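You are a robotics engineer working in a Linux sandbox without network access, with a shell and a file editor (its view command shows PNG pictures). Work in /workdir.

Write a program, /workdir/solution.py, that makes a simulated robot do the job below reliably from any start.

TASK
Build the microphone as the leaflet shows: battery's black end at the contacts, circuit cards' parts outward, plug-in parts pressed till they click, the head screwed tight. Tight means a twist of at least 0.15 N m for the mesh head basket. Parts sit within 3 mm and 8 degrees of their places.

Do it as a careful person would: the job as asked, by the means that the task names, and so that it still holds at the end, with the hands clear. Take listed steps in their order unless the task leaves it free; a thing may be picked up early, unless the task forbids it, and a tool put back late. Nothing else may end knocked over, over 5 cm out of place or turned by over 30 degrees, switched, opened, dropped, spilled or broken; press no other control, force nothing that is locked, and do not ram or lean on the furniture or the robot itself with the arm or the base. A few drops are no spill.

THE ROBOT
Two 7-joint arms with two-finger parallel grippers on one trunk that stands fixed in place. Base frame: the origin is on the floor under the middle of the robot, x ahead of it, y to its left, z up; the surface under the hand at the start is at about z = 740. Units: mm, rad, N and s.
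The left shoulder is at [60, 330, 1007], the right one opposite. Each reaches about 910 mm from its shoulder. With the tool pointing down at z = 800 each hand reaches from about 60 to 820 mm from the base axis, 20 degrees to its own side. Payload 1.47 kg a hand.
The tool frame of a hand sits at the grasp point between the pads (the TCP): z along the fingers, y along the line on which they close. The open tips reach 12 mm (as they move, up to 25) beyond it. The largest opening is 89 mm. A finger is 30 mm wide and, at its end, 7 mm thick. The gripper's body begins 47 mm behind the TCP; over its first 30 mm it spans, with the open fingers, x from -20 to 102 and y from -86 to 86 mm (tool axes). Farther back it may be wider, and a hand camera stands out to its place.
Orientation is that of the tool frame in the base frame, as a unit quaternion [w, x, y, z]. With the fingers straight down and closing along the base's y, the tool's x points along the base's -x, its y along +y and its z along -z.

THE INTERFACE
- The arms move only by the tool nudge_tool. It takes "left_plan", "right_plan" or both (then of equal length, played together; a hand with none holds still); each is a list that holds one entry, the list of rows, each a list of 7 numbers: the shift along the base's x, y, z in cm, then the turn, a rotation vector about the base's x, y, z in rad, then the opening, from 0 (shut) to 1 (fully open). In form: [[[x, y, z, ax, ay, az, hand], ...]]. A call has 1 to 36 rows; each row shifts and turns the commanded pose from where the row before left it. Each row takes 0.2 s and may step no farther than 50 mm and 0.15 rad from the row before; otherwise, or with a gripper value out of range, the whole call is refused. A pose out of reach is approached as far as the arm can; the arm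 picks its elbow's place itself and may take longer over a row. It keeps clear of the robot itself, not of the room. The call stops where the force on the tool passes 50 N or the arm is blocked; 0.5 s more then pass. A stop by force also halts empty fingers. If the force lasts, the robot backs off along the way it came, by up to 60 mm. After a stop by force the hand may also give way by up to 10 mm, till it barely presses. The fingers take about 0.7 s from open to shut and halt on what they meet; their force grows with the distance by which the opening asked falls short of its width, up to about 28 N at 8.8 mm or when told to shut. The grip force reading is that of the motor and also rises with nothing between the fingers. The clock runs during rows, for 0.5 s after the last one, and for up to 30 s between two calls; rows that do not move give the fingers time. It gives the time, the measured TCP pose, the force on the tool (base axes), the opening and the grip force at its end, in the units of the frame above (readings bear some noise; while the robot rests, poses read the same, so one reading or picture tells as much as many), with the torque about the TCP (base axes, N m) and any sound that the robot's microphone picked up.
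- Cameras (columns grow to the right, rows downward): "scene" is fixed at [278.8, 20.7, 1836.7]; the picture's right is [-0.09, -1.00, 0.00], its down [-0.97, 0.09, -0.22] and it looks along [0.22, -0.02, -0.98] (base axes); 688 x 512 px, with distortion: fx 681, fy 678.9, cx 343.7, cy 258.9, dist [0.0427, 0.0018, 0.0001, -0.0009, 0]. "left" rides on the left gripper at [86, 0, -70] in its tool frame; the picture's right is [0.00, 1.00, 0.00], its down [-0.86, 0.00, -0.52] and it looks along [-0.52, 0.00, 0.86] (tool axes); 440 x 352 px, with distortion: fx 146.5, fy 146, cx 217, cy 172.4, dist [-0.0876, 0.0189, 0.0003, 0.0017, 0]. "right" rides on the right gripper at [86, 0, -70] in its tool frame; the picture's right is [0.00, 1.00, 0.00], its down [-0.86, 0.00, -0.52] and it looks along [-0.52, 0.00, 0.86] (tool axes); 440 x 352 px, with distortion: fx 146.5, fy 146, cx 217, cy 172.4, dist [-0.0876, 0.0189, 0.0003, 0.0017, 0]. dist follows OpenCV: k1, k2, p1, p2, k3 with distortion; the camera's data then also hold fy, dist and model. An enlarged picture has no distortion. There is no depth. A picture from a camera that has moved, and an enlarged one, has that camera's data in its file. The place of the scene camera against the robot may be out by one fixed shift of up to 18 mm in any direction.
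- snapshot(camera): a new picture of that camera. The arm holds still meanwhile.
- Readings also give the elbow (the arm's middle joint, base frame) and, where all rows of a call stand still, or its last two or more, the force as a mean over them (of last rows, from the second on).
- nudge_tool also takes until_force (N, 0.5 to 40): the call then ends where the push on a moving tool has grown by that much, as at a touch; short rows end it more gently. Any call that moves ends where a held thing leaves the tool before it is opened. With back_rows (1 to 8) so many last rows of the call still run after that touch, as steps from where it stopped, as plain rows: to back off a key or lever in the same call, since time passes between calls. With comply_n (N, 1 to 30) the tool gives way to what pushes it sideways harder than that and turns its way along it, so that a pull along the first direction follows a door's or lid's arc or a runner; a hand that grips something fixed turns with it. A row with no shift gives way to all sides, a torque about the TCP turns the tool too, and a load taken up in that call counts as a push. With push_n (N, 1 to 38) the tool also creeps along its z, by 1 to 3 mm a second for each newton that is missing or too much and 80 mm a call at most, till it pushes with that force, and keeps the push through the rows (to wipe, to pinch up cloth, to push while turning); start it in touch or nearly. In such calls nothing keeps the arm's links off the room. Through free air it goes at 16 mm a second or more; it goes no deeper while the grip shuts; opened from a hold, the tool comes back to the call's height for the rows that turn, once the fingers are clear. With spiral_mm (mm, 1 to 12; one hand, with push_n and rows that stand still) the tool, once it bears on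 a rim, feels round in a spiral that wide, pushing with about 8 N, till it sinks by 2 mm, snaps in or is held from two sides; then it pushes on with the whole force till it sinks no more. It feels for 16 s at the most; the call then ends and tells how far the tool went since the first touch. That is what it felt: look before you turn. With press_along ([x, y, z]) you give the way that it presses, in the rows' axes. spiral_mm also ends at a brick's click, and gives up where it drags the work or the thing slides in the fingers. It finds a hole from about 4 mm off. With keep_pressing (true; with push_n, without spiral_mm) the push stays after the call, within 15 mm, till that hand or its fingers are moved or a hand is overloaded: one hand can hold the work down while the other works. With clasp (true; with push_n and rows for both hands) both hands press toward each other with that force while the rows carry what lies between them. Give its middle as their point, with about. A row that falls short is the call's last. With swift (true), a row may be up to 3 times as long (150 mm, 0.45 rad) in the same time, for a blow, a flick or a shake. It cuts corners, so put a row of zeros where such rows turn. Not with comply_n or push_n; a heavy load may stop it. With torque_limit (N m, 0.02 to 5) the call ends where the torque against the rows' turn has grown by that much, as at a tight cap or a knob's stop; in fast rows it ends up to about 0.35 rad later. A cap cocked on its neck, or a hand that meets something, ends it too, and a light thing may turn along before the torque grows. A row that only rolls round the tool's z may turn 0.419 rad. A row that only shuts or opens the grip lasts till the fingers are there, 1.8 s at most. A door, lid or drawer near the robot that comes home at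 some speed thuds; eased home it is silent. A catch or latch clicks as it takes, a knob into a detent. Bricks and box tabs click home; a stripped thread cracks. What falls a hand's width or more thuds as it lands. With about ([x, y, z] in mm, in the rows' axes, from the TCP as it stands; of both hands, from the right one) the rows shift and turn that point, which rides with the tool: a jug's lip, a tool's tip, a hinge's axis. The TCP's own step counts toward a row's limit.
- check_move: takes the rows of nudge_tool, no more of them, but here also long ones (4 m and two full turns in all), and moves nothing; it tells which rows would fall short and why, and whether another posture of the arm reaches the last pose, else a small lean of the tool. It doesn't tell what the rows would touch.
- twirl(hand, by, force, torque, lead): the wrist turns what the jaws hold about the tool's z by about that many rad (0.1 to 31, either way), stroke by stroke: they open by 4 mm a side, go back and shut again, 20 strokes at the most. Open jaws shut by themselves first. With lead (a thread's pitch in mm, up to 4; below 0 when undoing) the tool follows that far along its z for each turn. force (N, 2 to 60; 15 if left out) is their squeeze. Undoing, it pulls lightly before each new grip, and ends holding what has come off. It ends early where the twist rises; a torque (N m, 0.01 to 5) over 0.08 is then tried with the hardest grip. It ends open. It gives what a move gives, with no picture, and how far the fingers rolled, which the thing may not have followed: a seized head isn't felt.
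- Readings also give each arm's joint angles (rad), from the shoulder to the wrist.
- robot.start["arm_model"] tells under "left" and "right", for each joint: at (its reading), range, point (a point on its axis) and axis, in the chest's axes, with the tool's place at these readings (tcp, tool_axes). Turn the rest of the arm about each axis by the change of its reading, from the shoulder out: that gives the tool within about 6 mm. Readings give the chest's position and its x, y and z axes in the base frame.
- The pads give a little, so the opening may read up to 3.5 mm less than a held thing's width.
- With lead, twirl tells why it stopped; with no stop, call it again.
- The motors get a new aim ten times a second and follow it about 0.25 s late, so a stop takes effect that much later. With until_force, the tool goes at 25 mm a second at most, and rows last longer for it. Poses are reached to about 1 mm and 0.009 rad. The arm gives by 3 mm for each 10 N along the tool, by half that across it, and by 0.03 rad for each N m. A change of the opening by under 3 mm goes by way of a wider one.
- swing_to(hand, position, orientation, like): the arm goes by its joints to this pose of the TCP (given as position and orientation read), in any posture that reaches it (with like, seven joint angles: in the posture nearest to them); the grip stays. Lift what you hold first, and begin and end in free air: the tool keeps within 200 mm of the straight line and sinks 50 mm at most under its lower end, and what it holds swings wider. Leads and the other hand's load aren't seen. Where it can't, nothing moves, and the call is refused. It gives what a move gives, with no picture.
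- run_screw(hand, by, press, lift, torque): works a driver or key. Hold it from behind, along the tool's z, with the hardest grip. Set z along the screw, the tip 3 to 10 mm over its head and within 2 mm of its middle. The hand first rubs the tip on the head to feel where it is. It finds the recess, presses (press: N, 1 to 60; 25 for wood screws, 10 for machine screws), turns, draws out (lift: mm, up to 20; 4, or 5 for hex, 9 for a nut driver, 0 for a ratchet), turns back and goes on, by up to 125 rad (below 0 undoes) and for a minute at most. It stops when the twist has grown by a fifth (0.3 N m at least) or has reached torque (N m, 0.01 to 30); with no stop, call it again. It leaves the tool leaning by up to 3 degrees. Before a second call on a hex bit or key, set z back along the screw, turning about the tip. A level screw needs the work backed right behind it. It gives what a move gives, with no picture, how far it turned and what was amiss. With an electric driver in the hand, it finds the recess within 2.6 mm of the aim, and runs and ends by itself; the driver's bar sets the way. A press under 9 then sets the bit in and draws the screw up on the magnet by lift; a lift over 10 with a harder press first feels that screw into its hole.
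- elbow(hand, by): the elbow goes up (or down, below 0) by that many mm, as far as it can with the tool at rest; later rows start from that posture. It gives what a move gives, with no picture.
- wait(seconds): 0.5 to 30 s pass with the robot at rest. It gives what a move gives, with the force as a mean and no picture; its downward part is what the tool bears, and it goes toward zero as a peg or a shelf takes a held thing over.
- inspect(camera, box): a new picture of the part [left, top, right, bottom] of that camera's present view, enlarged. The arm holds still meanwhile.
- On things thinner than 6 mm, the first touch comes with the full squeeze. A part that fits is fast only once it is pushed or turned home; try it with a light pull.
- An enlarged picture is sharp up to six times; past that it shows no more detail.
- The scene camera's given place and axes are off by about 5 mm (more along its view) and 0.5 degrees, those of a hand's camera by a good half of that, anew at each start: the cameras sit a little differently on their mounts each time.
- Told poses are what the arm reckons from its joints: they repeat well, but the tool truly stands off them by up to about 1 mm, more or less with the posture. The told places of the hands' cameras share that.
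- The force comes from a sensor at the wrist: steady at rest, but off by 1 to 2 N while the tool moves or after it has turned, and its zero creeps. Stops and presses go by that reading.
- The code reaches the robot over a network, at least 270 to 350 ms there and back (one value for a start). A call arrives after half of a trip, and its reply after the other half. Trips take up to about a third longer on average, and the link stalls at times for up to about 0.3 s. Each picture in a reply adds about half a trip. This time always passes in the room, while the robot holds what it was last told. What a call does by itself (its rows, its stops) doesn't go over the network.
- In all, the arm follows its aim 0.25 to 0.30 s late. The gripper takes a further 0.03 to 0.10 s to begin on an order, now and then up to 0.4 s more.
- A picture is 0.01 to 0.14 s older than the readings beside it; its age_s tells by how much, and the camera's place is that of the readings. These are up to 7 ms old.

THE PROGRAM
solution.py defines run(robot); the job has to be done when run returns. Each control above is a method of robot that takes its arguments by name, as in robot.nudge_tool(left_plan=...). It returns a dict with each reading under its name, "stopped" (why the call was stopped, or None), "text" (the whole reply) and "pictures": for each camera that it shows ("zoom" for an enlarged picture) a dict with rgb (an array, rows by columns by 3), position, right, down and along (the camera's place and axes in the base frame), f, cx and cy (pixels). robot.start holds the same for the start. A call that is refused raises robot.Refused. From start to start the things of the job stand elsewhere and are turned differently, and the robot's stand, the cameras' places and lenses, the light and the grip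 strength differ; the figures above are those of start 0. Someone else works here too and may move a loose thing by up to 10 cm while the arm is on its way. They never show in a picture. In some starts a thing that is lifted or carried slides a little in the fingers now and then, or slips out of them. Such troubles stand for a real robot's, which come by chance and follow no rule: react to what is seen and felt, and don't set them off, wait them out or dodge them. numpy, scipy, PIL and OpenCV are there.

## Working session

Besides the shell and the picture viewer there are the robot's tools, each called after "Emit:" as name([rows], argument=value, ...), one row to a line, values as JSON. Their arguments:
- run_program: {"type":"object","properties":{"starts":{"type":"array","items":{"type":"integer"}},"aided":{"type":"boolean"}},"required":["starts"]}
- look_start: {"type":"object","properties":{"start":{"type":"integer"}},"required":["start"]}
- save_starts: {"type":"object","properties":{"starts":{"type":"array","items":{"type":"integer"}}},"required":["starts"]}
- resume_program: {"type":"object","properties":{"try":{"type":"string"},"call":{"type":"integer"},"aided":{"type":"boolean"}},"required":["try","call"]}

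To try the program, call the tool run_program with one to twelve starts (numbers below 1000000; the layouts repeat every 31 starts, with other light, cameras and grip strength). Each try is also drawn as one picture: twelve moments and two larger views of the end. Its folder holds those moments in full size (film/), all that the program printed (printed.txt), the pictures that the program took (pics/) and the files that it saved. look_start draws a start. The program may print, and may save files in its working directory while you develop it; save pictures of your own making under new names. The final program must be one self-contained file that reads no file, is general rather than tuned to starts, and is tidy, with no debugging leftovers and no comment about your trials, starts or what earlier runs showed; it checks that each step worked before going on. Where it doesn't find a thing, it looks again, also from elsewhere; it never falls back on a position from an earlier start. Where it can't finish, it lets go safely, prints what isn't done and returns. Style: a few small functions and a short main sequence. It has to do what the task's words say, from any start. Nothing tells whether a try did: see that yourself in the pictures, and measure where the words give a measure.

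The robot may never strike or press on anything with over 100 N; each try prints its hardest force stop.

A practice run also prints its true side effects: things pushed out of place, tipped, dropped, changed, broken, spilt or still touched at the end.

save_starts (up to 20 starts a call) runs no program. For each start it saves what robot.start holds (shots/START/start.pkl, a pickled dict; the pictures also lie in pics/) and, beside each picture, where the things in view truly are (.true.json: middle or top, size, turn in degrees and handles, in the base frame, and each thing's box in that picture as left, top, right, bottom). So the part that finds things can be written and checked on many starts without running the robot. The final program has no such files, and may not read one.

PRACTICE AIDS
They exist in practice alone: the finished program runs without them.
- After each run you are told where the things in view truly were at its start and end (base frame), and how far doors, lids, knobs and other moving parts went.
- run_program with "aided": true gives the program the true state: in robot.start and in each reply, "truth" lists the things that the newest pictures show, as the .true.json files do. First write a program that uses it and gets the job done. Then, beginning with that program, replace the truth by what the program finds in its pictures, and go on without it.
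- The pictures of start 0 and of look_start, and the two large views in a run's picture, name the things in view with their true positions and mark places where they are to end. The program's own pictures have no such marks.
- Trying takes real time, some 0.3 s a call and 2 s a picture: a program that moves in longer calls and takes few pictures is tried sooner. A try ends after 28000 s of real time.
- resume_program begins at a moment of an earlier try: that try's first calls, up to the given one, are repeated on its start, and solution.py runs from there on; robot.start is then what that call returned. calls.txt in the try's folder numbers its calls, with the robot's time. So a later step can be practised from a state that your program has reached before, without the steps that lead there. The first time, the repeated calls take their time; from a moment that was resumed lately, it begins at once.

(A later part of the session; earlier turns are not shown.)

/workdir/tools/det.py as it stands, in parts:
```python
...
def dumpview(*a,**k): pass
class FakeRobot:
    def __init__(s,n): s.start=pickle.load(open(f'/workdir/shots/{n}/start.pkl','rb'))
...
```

```bash
cd /workdir && sed -i 's/^class FakeRobot:/class FakeRobot:\n    Refused=RuntimeError/' tools/det.py && export OMP_NUM_THREADS=1 OPENBLAS_NUM_THREADS=1
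(timeout 550 python3 tools/planall.py 0 2 3 4 5 6 7 9 > /tmp/p1.txt 2>&1 & timeout 550 python3 tools/planall.py 10 11 12 13 14 15 17 > /tmp/p2.txt 2>&1; wait); cat /tmp/p1.txt /tmp/p2.txt
```

```text
0 battery:l1 rubber :r1[10s] mute ca:r1 gain kn:l1 cover:l1 frame:r2/t93 card:l1[8s] card:l1 tube:l0 deck:l1 saddle:l1 capsule:r3/t90 brass r:r2[9s] basket:r0 screw:r0 pop fil:r1 60s
2 battery:l1 rubber :l1 mute ca:r1 gain kn:r1 cover:l1 <<frame:l5/t93[14s] w48 slopes 27,35 to [491. 175.]>> frame:l2/t94 card:l1 card:l1 tube:l0 deck:l1 saddle:l1 capsule:r3/t90 brass r:r2 basket:r3/t90 screw:r0 pop fil:r1 60s
3 battery:l2 rubber :l2 mute ca:r1 gain kn:r1 cover:l1 frame:l1 card:l1 card:l1 tube:l0 deck:l1 saddle:l1 capsule:l6/t90(w29.9) brass r:r3 basket:r0 screw:l40 pop fil:r1 34s
4 battery:l1 rubber :l1[11s] mute ca:r1 <<gain kn:l11/t179[12s] w25.3 slopes 30,60 to [ 394. -119.]>> <<gain kn:l7/t90[15s] w25.3 slopes 16,16 to [ 394. -119.]>> <<gain kn:l7/t90[14s] w25.3 slopes 16,16 to [ 394. -119.]>> <<gain kn:l7/t90[14s] w25.3 slopes 16,16 to [ 394. -119.]>> **LOOP** cover:l1 frame:l1 card:l1 card:l1 tube:l1 deck:l1 saddle:l1 capsule:l3/t90 brass r:r2[8s] basket:r0 screw:r0 pop fil:r1 129s
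5 <<battery:l4 w26.4 slopes 4,0 to [588.  55.]>> battery:r4 rubber :r1 mute ca:r1 gain kn:r1 cover:r2 <<frame:l7/t75 w48 slopes 49,32 to [588. 100.]>> frame:r2/t93 <<card:l27 w16.1 slopes 62,30 to [513. 130.]>> <<card:l23/t90 w16.1 slopes 0,0 to [588.  55.]>> <<card:l23/t90 w16.1 slopes 0,0 to [588.  55.]>> <<card:l23/t90 w16.1 slopes 0,0 to [588.  55.]>> **LOOP** card:r3 tube:r0 deck:l3 saddle:r1 capsule:r6/t90(w29.9) brass r:r3 basket:r0 screw:r12 pop fil:r1 69s
6 battery:r1 rubber :r2 mute ca:l1 gain kn:r1 cover:l1 frame:l5/t99(w36.5) card:l1 card:l1 tube:l1 <<deck:l9/t178[22s] w51.8 slopes 30,44 to [433. 117.]>> deck:l3/t106 saddle:l1 **capsule t93 [471. 364. 750.] NOPLAN** brass r:r2 basket:r0 screw:r0 pop fil:r1 113s
7 battery:r1 rubber :r1 mute ca:r1 gain kn:r1 cover:l6(w63.6) frame:r1 card:r3 card:l1 tube:r1 deck:l2 saddle:r1 **capsule t105 [806. 157. 751.] NOPLAN** brass r:r2 basket:r0 screw:r0 pop fil:r3 44s
9 <<battery:l4 w26.4 slopes 3,0 to [515. -29.]>> battery:r4 rubber :r1 mute ca:r1 gain kn:l1 cover:r1 frame:l1 card:l2 card:l1 tube:l1 deck:r1 saddle:r7/t90(w17.8) capsule:l4/t90 brass r:r3 basket:r1 screw:r25 pop fil:r1 33s
10 battery:l2 rubber :l1 **mute cap t90 [ 774. -258.  749.] NOPLAN** gain kn:r1 cover:l0 frame:l1 card:l1 card:l1 tube:l0 deck:l1 saddle:l1 capsule:l0 brass r:r2[9s] basket:r1 screw:l12 pop fil:r1 65s
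11 battery:l2 rubber :r1 mute ca:r1 gain kn:r1 cover:l1 frame:l2/t94 card:r2 <<card:r27[13s] w16.1 slopes 62,30 to [503. -99.]>> <<card:r23/t90[11s] w16.1 slopes 0,0 to [503. -99.]>> <<card:r23/t90[11s] w16.1 slopes 0,0 to [503. -99.]>> <<card:r23/t90[11s] w16.1 slopes 0,0 to [503. -99.]>> **LOOP** tube:r2/t90 deck:r1 saddle:r2 <<capsule:l9/t89 w29.9 slopes 31,30 to [504.   6.]>> capsule:l3/t90 brass r:r2 basket:r0 screw:r12 pop fil:r1 123s
12 battery:l1 rubber :l2 mute ca:r1 gain kn:r1 cover:l0 frame:l1 card:l1 card:l1 tube:l2/t90 deck:l1 saddle:l1 capsule:l9/t84(w29.9) brass r:r2[10s] basket:r0 screw:r12 pop fil:r1 37s
13 battery:r4 rubber :r1 mute ca:r1 gain kn:r1 <<cover:l1 w63.6 slopes 0,0 to [524.  -5.]>> cover:r1 frame:r1 card:r2 card:l3 tube:l2/t90 deck:l2 saddle:r2 capsule:l7/t87(w29.9) brass r:r3 basket:r1 screw:r25 pop fil:r1 22s
14 battery:l1 rubber :l1 mute ca:r1 gain kn:l2 cover:l1 frame:l1 card:l1 card:l1 tube:l0 deck:l1 saddle:l1 capsule:l4/t95 brass r:l3 basket:r3/t90 screw:l0 pop fil:r1 40s
15 battery:r1 rubber :r1 mute ca:r1 gain kn:r2 cover:r1 frame:l1 card:l1 card:l1 tube:l0 deck:r1 <<saddle:l5/t90[8s] w13 slopes 0,0 to [422.  97.]>> saddle:l4/t90 **capsule t4 [ 856. -265.  761.] NOPLAN** brass r:r2 basket:r0 screw:r0 pop fil:r1 95s
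17 battery:r1 rubber :l1 **mute cap t90 [ 773. -398.  749.] NOPLAN** gain kn:r2 cover:r1 frame:l1 card:l1 card:l1 tube:r0 deck:l1 saddle:l1 capsule:l5/t86(w29.9) brass r:r2 basket:r0 screw:r0 pop fil:r1 47s
```

```bash
cd /workdir && ls && wc -l src/* dev/* tools/* && cat build.sh
```

```text
__pycache__
build.sh
dev
log.txt
pics
runs
shots
solution.py
src
start0
tools
view
worlds
   243 src/a_geometry.py
   182 src/b_shapes.py
   187 src/c_fit.py
   288 src/d_find.py
   126 src/e_arm.py
   268 src/f_hand.py
   185 src/g_plan.py
   212 src/h_bench.py
   463 src/i_job.py
    29 dev/collect.py
     6 dev/collect2.py
    70 dev/exp1.py
    15 dev/exp2.py
    21 dev/exp3.py
    17 dev/exp4.py
    30 dev/grip.py
    80 dev/lib0.py
    70 dev/rec.py
    48 dev/studio.py
    26 dev/tour.py
    21 tools/crops.py
    28 tools/det.py
     2 tools/detall.sh
    19 tools/lay.py
    74 tools/lib.py
     5 tools/mkworld.py
    15 tools/mont.py
    22 tools/parts.py
    33 tools/planall.py
    31 tools/rect.py
     9 tools/st.py
    19 tools/surv.py
  2844 total
#!/bin/bash
# build.sh FILE... : sources, the recorder and the given development files make solution.py; without files, the final program
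cd /workdir
if [ $# -gt 0 ]; then cat src/*.py dev/rec.py "$@" > solution.py; else cat src/*.py | grep -v '#DEV' > solution.py; fi
python3 -m py_compile solution.py
```

```bash
cd /workdir && cat src/a_geometry.py src/b_shapes.py
```

```text
"""Builds the studio microphone kit in the leaflet's order.

The parts are found by fitting their shapes to the pictures, picked with the grip that has most
room, and set in by feel. Lengths are in mm; a pose is a 4 x 4 matrix in the robot's base frame.
"""
import os; os.environ["OMP_NUM_THREADS"] = os.environ["OPENBLAS_NUM_THREADS"] = "1" #DEV
import contextlib
import copy
import functools
import itertools
from collections import namedtuple

import cv2
import numpy as np
from scipy.linalg import block_diag
from scipy.optimize import linprog
from scipy.spatial import ConvexHull, cKDTree
from scipy.spatial.transform import Rotation

X, Y, Z = np.eye(3)


# ---------------------------------------------------------------- poses

def pose(position=(0, 0, 0), rotation=None):
    T = np.eye(4)
    T[:3, 3] = position
    if rotation is not None:
        T[:3, :3] = rotation
    return T


def turn(axis, degrees):
    return pose(rotation=Rotation.from_rotvec(np.radians(degrees) * np.asarray(axis, float)).as_matrix())


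def inverse(T):
    return pose(-T[:3, :3].T @ T[:3, 3], T[:3, :3].T)


def place(T, points):
    return np.asarray(points) @ T[:3, :3].T + T[:3, 3]


def shifted(T, shift):
    return pose(T[:3, 3] + shift, T[:3, :3])


def nudged(T, step, pivot=(0, 0, 0)):
    """T moved by step (a shift and a rotation vector, in the outer frame) about its own point pivot."""
    R = Rotation.from_rotvec(step[3:]).as_matrix()
    centre = place(T, pivot)
    return pose(centre + step[:3] - R @ centre, R) @ T


def difference(A, B, pivot=(0, 0, 0)):
    """The step that nudges A to B."""
    return np.r_[place(B, pivot) - place(A, pivot), Rotation.from_matrix(B[:3, :3] @ A[:3, :3].T).as_rotvec()]


def norm(v):
    return np.linalg.norm(v, axis=-1)


def unit(v):
    return v / np.maximum(norm(v), 1e-9)[..., None]


def angle(a, b):
    return np.degrees(np.arccos(np.clip(unit(np.asarray(a, float)) @ unit(np.asarray(b, float)), -1, 1)))


def heading(v):
    return np.degrees(np.arctan2(v[1], v[0]))


def backed(T, distance):
    return T @ pose(-distance * Z)


# ---------------------------------------------------------------- shapes

def box(width, depth, z0, z1, x=0.0, y=0.0, tip=0.0):
    """Corners of a box; tip chamfers its lower end."""
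    levels = [(z0, tip), (z0 + tip, 0), (z1, 0)] if tip else [(z0, 0), (z1, 0)]
    return np.array([(x + a * (width / 2 - cut), y + b * (depth / 2 - cut), z)
                     for z, cut in levels for a in (-1, 1) for b in (-1, 1)])


def lathe(*profile, x=0.0, y=0.0, sides=40):
    """Corners of a round body with these (diameter, height) rings."""
    a = np.arange(sides) * 2 * np.pi / sides
    return np.vstack([np.c_[x + d / 2 * np.cos(a), y + d / 2 * np.sin(a), np.full(sides, z)] for d, z in profile])


def drum(diameter, z0, z1, x=0.0, y=0.0):
    return lathe((diameter, z0), (diameter, z1), x=x, y=y, sides=40 if diameter > 12 else 16)


def bore(diameter, z0, z1, lower=0.0, upper=0.0):
    """A round hole with a chamfer of these sizes at its lower and upper end."""
    rings = [(diameter + 2 * lower, z0), (diameter, z0 + lower), (diameter, z1 - upper), (diameter + 2 * upper, z1)]
    return [lathe(a, b) for a, b in zip(rings, rings[1:]) if b[1] > a[1]]


def wheel(diameter, y0, y1, z, x=0.0):
    """Corners of a drum whose axis runs along y."""
    return drum(diameter, y0, y1, x, z)[:, [0, 2, 1]]


class Hull:
    """A convex body, given by its corners."""

    def __init__(self, corners):
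        self.hull = ConvexHull(corners)
        self.planes = np.unique(self.hull.equations.round(5), axis=0)

    def depth(self, points):
        """How far the points lie inside; below zero outside."""
        return -(points @ self.planes[:, :3].T + self.planes[:, 3]).max(axis=1)

    def cut(self, starts, ways):
        """Where rays enter and leave; a ray that misses leaves before it enters."""
        slope = ways @ self.planes[:, :3].T
        slope[np.abs(slope) < 1e-9] = 1e-9
        t = -(starts @ self.planes[:, :3].T + self.planes[:, 3]) / slope
        return np.where(slope < 0, t, -np.inf).max(axis=1), np.where(slope > 0, t, np.inf).min(axis=1)

    def edges(self, step):
        """Rows of point, direction, the normals to both sides and the length stood for."""
        hull, rows = self.hull, []
        for i, (facet, neighbours) in enumerate(zip(hull.simplices, hull.neighbors)):
            for k, j in enumerate(neighbours):
                first, second = hull.equations[i, :3], hull.equations[j, :3]
                if j > i and first @ second < 0.9999:
                    a, b = hull.points[np.delete(facet, k)]
                    n = max(1, round(norm(b - a) / step))
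                    rows += [np.r_[a + (b - a) * (m + 0.5) / n, unit(b - a), first, second, norm(b - a) / n]
                             for m in range(n)]
        return np.array(rows)

    def skin(self, step):
        """Rows of point and normal, spread evenly over the surface."""
        a, b, c = self.hull.points[self.hull.simplices].transpose(1, 0, 2)
        areas = np.cumsum(norm(np.cross(b - a, c - a)) / 2)
        facet = np.searchsorted(areas, np.arange(step ** 2 / 2, areas[-1], step ** 2))
        count = np.arange(len(facet))[:, None]
        s, t = np.sqrt(count * 0.7548777 % 1), count * 0.5698403 % 1
        return np.c_[a[facet] + s * (b - a)[facet] + s * t * (c - b)[facet], self.hull.equations[facet, :3]]


class Piece:
    """A convex body of one paint, less some convex holes."""

    def __init__(self, paint, corners, *holes):
        self.paint, self.corners = paint, corners
        self.body, self.holes = Hull(corners), [Hull(hole) for hole in holes]
        self.centre = (corners.min(axis=0) + corners.max(axis=0)) / 2
        self.radius = norm(corners - self.centre).max()

    def moved(self, T):
        return Piece(self.paint, place(T, self.corners), *[place(T, hole.hull.points) for hole in self.holes])

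    def holds(self, points):
        inside = self.body.depth(points) > 0
        for hole in self.holes:
            inside &= hole.depth(points) < -0.01
        return inside

    def blocks(self, starts, ways):
        """Which rays meet this piece."""
        hit = np.zeros(len(starts), bool)
        near = np.flatnonzero(norm(np.cross(self.centre - starts, ways)) < self.radius)
        enter, leave = self.body.cut(starts[near], ways[near])
        enter = np.maximum(enter, 0.3)
        gaps = [hole.cut(starts[near], ways[near]) for hole in self.holes]
        for first, last in gaps + gaps[::-1]:
            enter = np.where((first < enter + 0.1) & (last > enter), last, enter)
        hit[near] = leave > enter + 0.1
        return hit

    def edges(self, step):
        """The body's edges, the holes' mouths and the lines where two holes join."""
        rows = [self.body.edges(step)]
        for k, hole in enumerate(self.holes):
            rows[0] = rows[0][hole.depth(rows[0][:, :3]) < -0.01]
            rim = hole.edges(step)
            depth = -(rim[:, :3] @ self.body.planes[:, :3].T + self.body.planes[:, 3])
            mouth = (np.sum(np.abs(depth) < 0.01, axis=1) == 1) & (depth.min(axis=1) > -0.01)
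            joint = np.abs(self.holes[k - 1].depth(rim[:, :3])) < (0.01 if k else 0)
            rim[:, 6:9] = np.where(mouth[:, None], self.body.planes[depth.argmin(axis=1), :3], -rim[:, 6:9] - rim[:, 9:12])
            rim[:, 9:12] = 0
            rows.append(rim[mouth | joint])
        return np.vstack(rows)

    def skin(self, step):
        rows = np.vstack([self.body.skin(step)] + [hole.skin(step) * [1, 1, 1, -1, -1, -1] for hole in self.holes])
        return rows[self.holds(rows[:, :3] - 0.05 * rows[:, 3:])]


class Shape:
    """A rigid thing made of pieces, with points on its edges and on its surface."""

    def __init__(self, *pieces):
        self.pieces = pieces
        self.corners = np.vstack([piece.corners for piece in pieces])
        low, high = self.corners.min(axis=0), self.corners.max(axis=0)
        self.centre, self.size = (low + high) / 2, high - low
        self.radius = norm(self.corners - self.centre).max()
        self.step = float(np.clip(self.radius / 11, 1.3, 4.0))
        edges = [piece.edges(min(self.step, 2.0)) for piece in pieces]
        for k, earlier in enumerate(edges):
            for later in edges[k + 1:]:
                later[cKDTree(earlier[:, :3]).query(later[:, :3])[0] < 0.8, 12] *= 0.3
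        self.edges = np.vstack(edges)
        skins = [piece.skin(self.step) for piece in pieces]
        skin = np.vstack(skins)
        bare = ~np.any([piece.holds(skin[:, :3] + 0.05 * skin[:, 3:]) for piece in pieces], axis=0)
        self.skin = skin[bare]
        self.points = np.vstack([self.skin[:, :3], self.edges[:, :3]])
        self.paints = np.repeat([piece.paint for piece in pieces], [len(rows) for rows in skins])[bare]

    def hides(self, points, eye):
        ways = unit(eye - points)
        return np.any([piece.blocks(points, ways) for piece in self.pieces], axis=0)

    def outline(self, eye):
        """The rows of the edge points that show from eye: creases and the silhouette."""
        rows = self.edges
        way = eye - rows[:, :3]
        first, second = np.sum(rows[:, 6:9] * way, axis=1) > 0, np.sum(rows[:, 9:12] * way, axis=1) > 0
        crease = np.sum(rows[:, 6:9] * rows[:, 9:12], axis=1) < 0.75
        rows = rows[(first != second) | (crease & first)]
        return rows[~self.hides(rows[:, :3], eye)]

    def face(self, eye):
        """The rows of the surface points that show from eye, their paints and the areas that they show."""
        slant = np.sum(self.skin[:, 3:] * unit(eye - self.skin[:, :3]), axis=1)
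        seen = np.flatnonzero(slant > 0.05)
        seen = seen[~self.hides(self.skin[seen, :3], eye)]
        return self.skin[seen], self.paints[seen], slant[seen] * self.step ** 2


# ---------------------------------------------------------------- the kit

def rounded(width, depth, radius, z0, z1):
    return np.vstack([lathe((2 * radius, z0), (2 * radius, z1), x=a * (width / 2 - radius), y=b * (depth / 2 - radius),
                            sides=16) for a in (-1, 1) for b in (-1, 1)])


TABLE = 740.0
TOP = 24.0  # height of the desk base's top face
MAT = np.array([845.0, 325.5, 9.0])

SHAPES = {
    "base": Shape(
        Piece("slate", rounded(199.3, 169.3, 18, 1, TOP)),
        Piece("steel", drum(25.9, TOP, TOP + 14, y=40), box(16.7, 8.6, TOP, TOP + 14, y=40)),
        Piece("steel", box(23.6, 16.7, TOP, TOP + 14, y=-45), box(12.8, 6.7, TOP, TOP + 14, y=-45)),
        Piece("grey", np.vstack([box(8, 8, TOP, TOP + 6.5, 66, 5), box(5.4, 5.4, TOP, TOP + 9, 66, 5)])),
        Piece("steel", lathe((5.9, TOP), (5.9, TOP + 12), (3.7, TOP + 15), x=66, y=-48, sides=16)),
        Piece("steel", lathe((11.6, TOP), (11.6, TOP + 1.8), x=66, y=-48, sides=6)),
        Piece("slate", box(33.4, 16.4, TOP, TOP + 12, -66, -4.65), box(27.6, 13.5, TOP, TOP + 12, -66, -6.1)),
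        Piece("slate", box(33.4, 16.4, TOP, TOP + 12, -66, -45.35), box(27.6, 13.5, TOP, TOP + 12, -66, -43.9))),
    "battery": Shape(
        Piece("yellow", box(26.1, 33.6, 0, 16.4, y=-7.5)),
        Piece("black", box(26.1, 10.4, 0, 16.4, y=14.5)),
        Piece("steel", wheel(7.8, 19.7, 24.2, 8.3, -6.4)),
        Piece("steel", wheel(6.2, 19.7, 24.2, 8.3, 6.4))),
    "rubber ring": Shape(Piece("red", drum(43.3, 0, 13), *bore(27, 0, 13, 1.5, 1.5))),
    "mute cap": Shape(Piece("red", box(17.5, 17.5, 0, 14.7), box(8.5, 8.5, 0, 9))),
    "gain knob": Shape(Piece("steel", lathe((25.3, 0), (25.3, 12), (24.2, 16.6), (22.5, 17.7)), drum(7.5, 0, 12))),
    "battery cover": Shape(Piece("grey", box(40.6, 63.6, 0, 21.5), box(35, 58.2, 0, 19))),
    "frame": Shape(
        Piece("steel", box(16, 8, 0, 12, tip=2)),
        Piece("steel", lathe((36, 12), (46.8, 24.2), (48, 32.2))),
        Piece("steel", lathe((41.2, 32.2), (41.2, 36.6), (37, 38.3))),
        *[Piece("gold", box(7.1, 15.9, 38.3, 104, x=14.7 * side), box(3, 2.7, 38.3, 104, 12.65 * side, 4.2),
                box(3, 2.7, 38.3, 104, 12.65 * side, -4.2)) for side in (-1, 1)],
        *[Piece("steel", lathe((3.5, 104), (3.5, 110), (1.6, 112), x=16.45 * side, sides=12)) for side in (-1, 1)]),
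    "card": Shape(
        Piece("green", box(27.7, 1.9, 0, 62)),
        Piece("blue", drum(5.4, 20, 32, 5.7, -3.8)),
        Piece("red", box(9, 4.9, 20, 31, -3.1, -3.4)),
        Piece("black", box(14, 2, 37, 43, y=-1.95))),
    "tube": Shape(Piece("teal", drum(47.9, 0, 72), *bore(42, 0, 72, 1.2, 1.2))),
    "deck": Shape(
        Piece("steel", drum(51.7, 0, 4), drum(4.3, 0, 4, 16.45), drum(4.3, 0, 4, -16.45)),
        Piece("steel", drum(43.1, 4, 18.8), drum(39, 4, 18.8)),
        Piece("steel", box(18.5, 13.7, 4, 13), box(10.7, 6.7, 4, 13))),
    "saddle": Shape(
        Piece("black", box(10, 6, 0, 8, tip=1.8)),
        Piece("black", box(17.7, 12.9, 8, 24.9), box(8.7, 4.7, 17, 24.9))),
    "capsule": Shape(
        Piece("gold", box(8, 4, 0, 6.9, tip=1.3)),
        Piece("gold", box(13.8, 8.9, 6.9, 11.5)),
        Piece("steel", wheel(29.7, -4.5, 4.5, 25.1)),
        Piece("gold", wheel(22.9, -4.7, 4.7, 25.1))),
    "brass ring": Shape(Piece("gold", drum(51.5, 0, 7.9), *bore(44.6, 0, 7.9, 1.2, 1.2))),
    "basket": Shape(
        Piece("steel", drum(51.4, 0, 11.9), *bore(44.8, 0, 11.9, 1.4)),
        Piece("mesh", drum(50.2, 11.9, 56.8), drum(44.8, 11.9, 56.8)),
        Piece("steel", lathe((50.2, 56.8), (49, 60.5), (46.3, 64), (39.4, 68), (28, 71), (10, 72.7)))),
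    "pop filter": Shape(
        Piece("black", box(12, 6, 0, 12, tip=1.8)),
        Piece("black", box(19.2, 13.4, 12, 44)),
        Piece("black", drum(7.5, 44, 109)),
        Piece("black", wheel(89.7, -4.9, 4.9, 153), wheel(77.4, -4.9, -1, 153), wheel(77.4, 1, 4.9, 153))),
    "mat": Shape(Piece("mat", box(*MAT[:2], -1, 0))),
    "holders": Shape(
        *[Piece("wood", box(41.8, 16, 0, 13.7, x, 105), box(29, 3, 0, 13.7, x, 105)) for x in (-260, -335)],
        Piece("wood", box(40, 40, 0, 13.7, -175, 100), box(17, 9, 0, 13.7, -175, 100)),
        Piece("wood", box(25.6, 21.6, 0, 9, -375, 0), box(11, 7, 0, 9, -375, 0)),
        Piece("wood", box(25.6, 21.6, 0, 8.6, -330, -90), box(9, 5, 0, 8.6, -330, -90)),
        Piece("wood", drum(50, 0, 12, 185, 5)), Piece("wood", drum(40, 12, 18.5, 185, 5)),
        Piece("wood", box(40, 34, 0, 13.7, 320, 65), box(13, 7, 0, 13.7, 320, 65))),
    "leaflet": Shape(Piece("paper", place(turn(X, -20), box(420, 3, 0, 297)))),
}
MAT_WITH_HOLDERS = Shape(*SHAPES["mat"].pieces, *SHAPES["holders"].pieces)


class Setback(Exception):
    """A step did not work out."""


class Thing:
    def __init__(self, kind, T=None):
        self.kind, self.shape, self.pose = kind, SHAPES[kind], T
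        self.quality, self.examined, self.not_at = 0.0, False, []

    @property
    def centre(self):
        return place(self.pose, self.shape.centre)

    @property
    def corners(self):
        return place(self.pose, self.shape.corners)


class Floor:
    """What things rest on: the table and the mat and, if its pose is given, the desk base and the holders."""

    def __init__(self, mat, base=None):
        self.mat, self.slabs = mat, [(mat, MAT)]
        blocks = [(mat, piece) for piece in SHAPES["holders"].pieces] + [(base, SHAPES["base"].pieces[0])]
        for T, piece in blocks if base is not None else ():
            size = np.ptp(piece.corners, axis=0)
            self.slabs.append((T @ pose(piece.centre + size[2] / 2 * Z), size))

    def height(self, points, margin=0.0):
        """The height under these points, with all slabs widened by margin."""
        z = self.mat[2, 3] - MAT[2]
        for T, size in self.slabs:
            x, y, above = np.moveaxis(place(inverse(T), points), -1, 0)
            z = np.where((np.abs(x) < size[0] / 2 + margin) & (np.abs(y) < size[1] / 2 + margin), points[..., 2] - above, z)
        return z


# A pinch: a frame in the part whose x is the closing line, the width there, and the patch that the
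# pads may hold (from, to along the frame's y; from, to along its z).
Pinch = namedtuple("Pinch", "frame width across heights")
# A part: how many turns about its axis look alike (0 if round), its weight in N, the height of its
# centre of mass, and its pinches.
Part = namedtuple("Part", "turns weight middle pinches")
FRONT, SIDE = np.eye(4), turn(Z, 90)


def all_round(width, heights, step):
    return [Pinch(turn(Z, degrees), width, (0, 0), heights) for degrees in range(0, 180, step)]


def endwise(length, across, along):
    return Pinch(pose(length / 2 * Z) @ turn(Y, 90), length, across, along)


PARTS = {
    "base": Part(1, 8.0, 12, []),
    "battery": Part(1, 0.5, 8, [Pinch(FRONT, 26.4, (-23, 19), (1, 15.5)), Pinch(SIDE, 48.7, (-9, 9), (5, 12)),
                                endwise(16.6, (-23, 19), (-12, 12))]),
    "rubber ring": Part(0, 0.15, 6.5, [Pinch(FRONT, 43.7, (0, 0), (0, 13))]),
    "mute cap": Part(4, 0.05, 8, [Pinch(FRONT, 17.8, (-8, 8), (0, 14.5)), endwise(14.8, (-8, 8), (-8, 8))]),
    "gain knob": Part(0, 0.2, 9, [Pinch(FRONT, 25.3, (0, 0), (0, 12))]),
    "battery cover": Part(2, 0.2, 14, [Pinch(FRONT, 40.6, (-31, 31), (0, 21)), Pinch(SIDE, 63.6, (-20, 20), (0, 21))]),
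    "frame": Part(2, 1.2, 38, [Pinch(SIDE, 16, (-18, 18), (40, 104)), Pinch(FRONT, 36.5, (-8, 8), (40, 104)),
                               *all_round(48, (24.2, 32.2), 20)]),
    "card": Part(1, 0.1, 30, [Pinch(SIDE, 2, (-14, 14), (50, 62)), Pinch(FRONT, 27.8, (-1, 1), (14, 62)),
                              Pinch(pose(0.4 * X), 16.1, (-5, -2), (20, 31))]),
    "tube": Part(0, 1.0, 36, [Pinch(FRONT, 48, (0, 0), (0, 72))]),
    "deck": Part(2, 0.6, 6, [*all_round(43, (5, 18.5), 15), *all_round(51.8, (0, 4), 45)]),
    "saddle": Part(2, 0.05, 15, [Pinch(SIDE, 13, (-8.5, 8.5), (8, 25)), Pinch(FRONT, 17.8, (-6, 6), (8, 25)),
                                 endwise(25, (-3, 3), (-4, 4))]),
    "capsule": Part(2, 0.2, 23, [Pinch(SIDE, 9.8, (-10, 10), (16, 36)), endwise(40, (-2, 2), (-2, 2)),
                                 *[Pinch(pose(25.1 * Z) @ turn(Y, a), 29.9, (-4.5, 4.5), (0, 0)) for a in (0, 20, 40)]]),
    "brass ring": Part(0, 0.4, 4, [Pinch(FRONT, 51.6, (0, 0), (0, 8))]),
    "basket": Part(0, 0.6, 36, [Pinch(FRONT, 50.8, (0, 0), (13, 58))]),
    "pop filter": Part(2, 0.4, 115, [Pinch(SIDE, 10, (-10, 10), (190, 197)), Pinch(SIDE, 14, (-9, 9), (12, 44)),
                                     Pinch(FRONT, 20, (-6, 6), (12, 44)), *all_round(7.6, (46, 106), 20)]),
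}
REVERSIBLE = ("rubber ring", "tube", "brass ring")

# Where parts stand in their holders, on the mat.
HELD = [("card", pose((-260, 105.3, 0)) @ turn(X, 2)), ("card", pose((-335, 105.3, 0)) @ turn(X, 2)),
        ("brass ring", pose((185, 5, 12))), ("pop filter", pose((320, 65, 2)))]

# A step of the leaflet: the part, its place on the base, how far above that it first touches, how
# far above it the fingers may let go (the least first), and whether it clicks.
Step = namedtuple("Step", "kind seat entry drops clicks")

STEPS = [
    Step("battery", pose((-66, -25.3, TOP)), 12, (6, 8), False),
    Step("rubber ring", pose((0, 40, TOP)), 14, (0,), False),
    Step("mute cap", pose((66, 5, TOP + 2)), 7, (0,), True),
    Step("gain knob", pose((66, -48, TOP + 3)), 12, (0,), True),
    Step("battery cover", pose((-66, -25, TOP)), 16.5, (0,), False),
    Step("frame", pose((0, 40, 26)), 12, (0,), True),
    Step("card", pose((0, 35.8, 64.3)), 66, (22, 34, 46), False),
    Step("card", pose((0, 44.2, 64.3)) @ turn(Z, 180), 66, (22, 34, 46), False),
    Step("tube", pose((0, 40, 58.2)), 76, (0,), False),
    Step("deck", pose((0, 40, 130)), 8, (0,), True),
    Step("saddle", pose((0, 40, 135)), 8, (0,), True),
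    Step("capsule", pose((0, 40, 153)), 7, (0,), True),
    Step("brass ring", pose((0, 40, 134)), 15, (2,), False),
    Step("basket", pose((0, 40, 142)), 7, (7,), False),
    Step("pop filter", pose((0, -45, 26)), 12, (0,), True),
]
```

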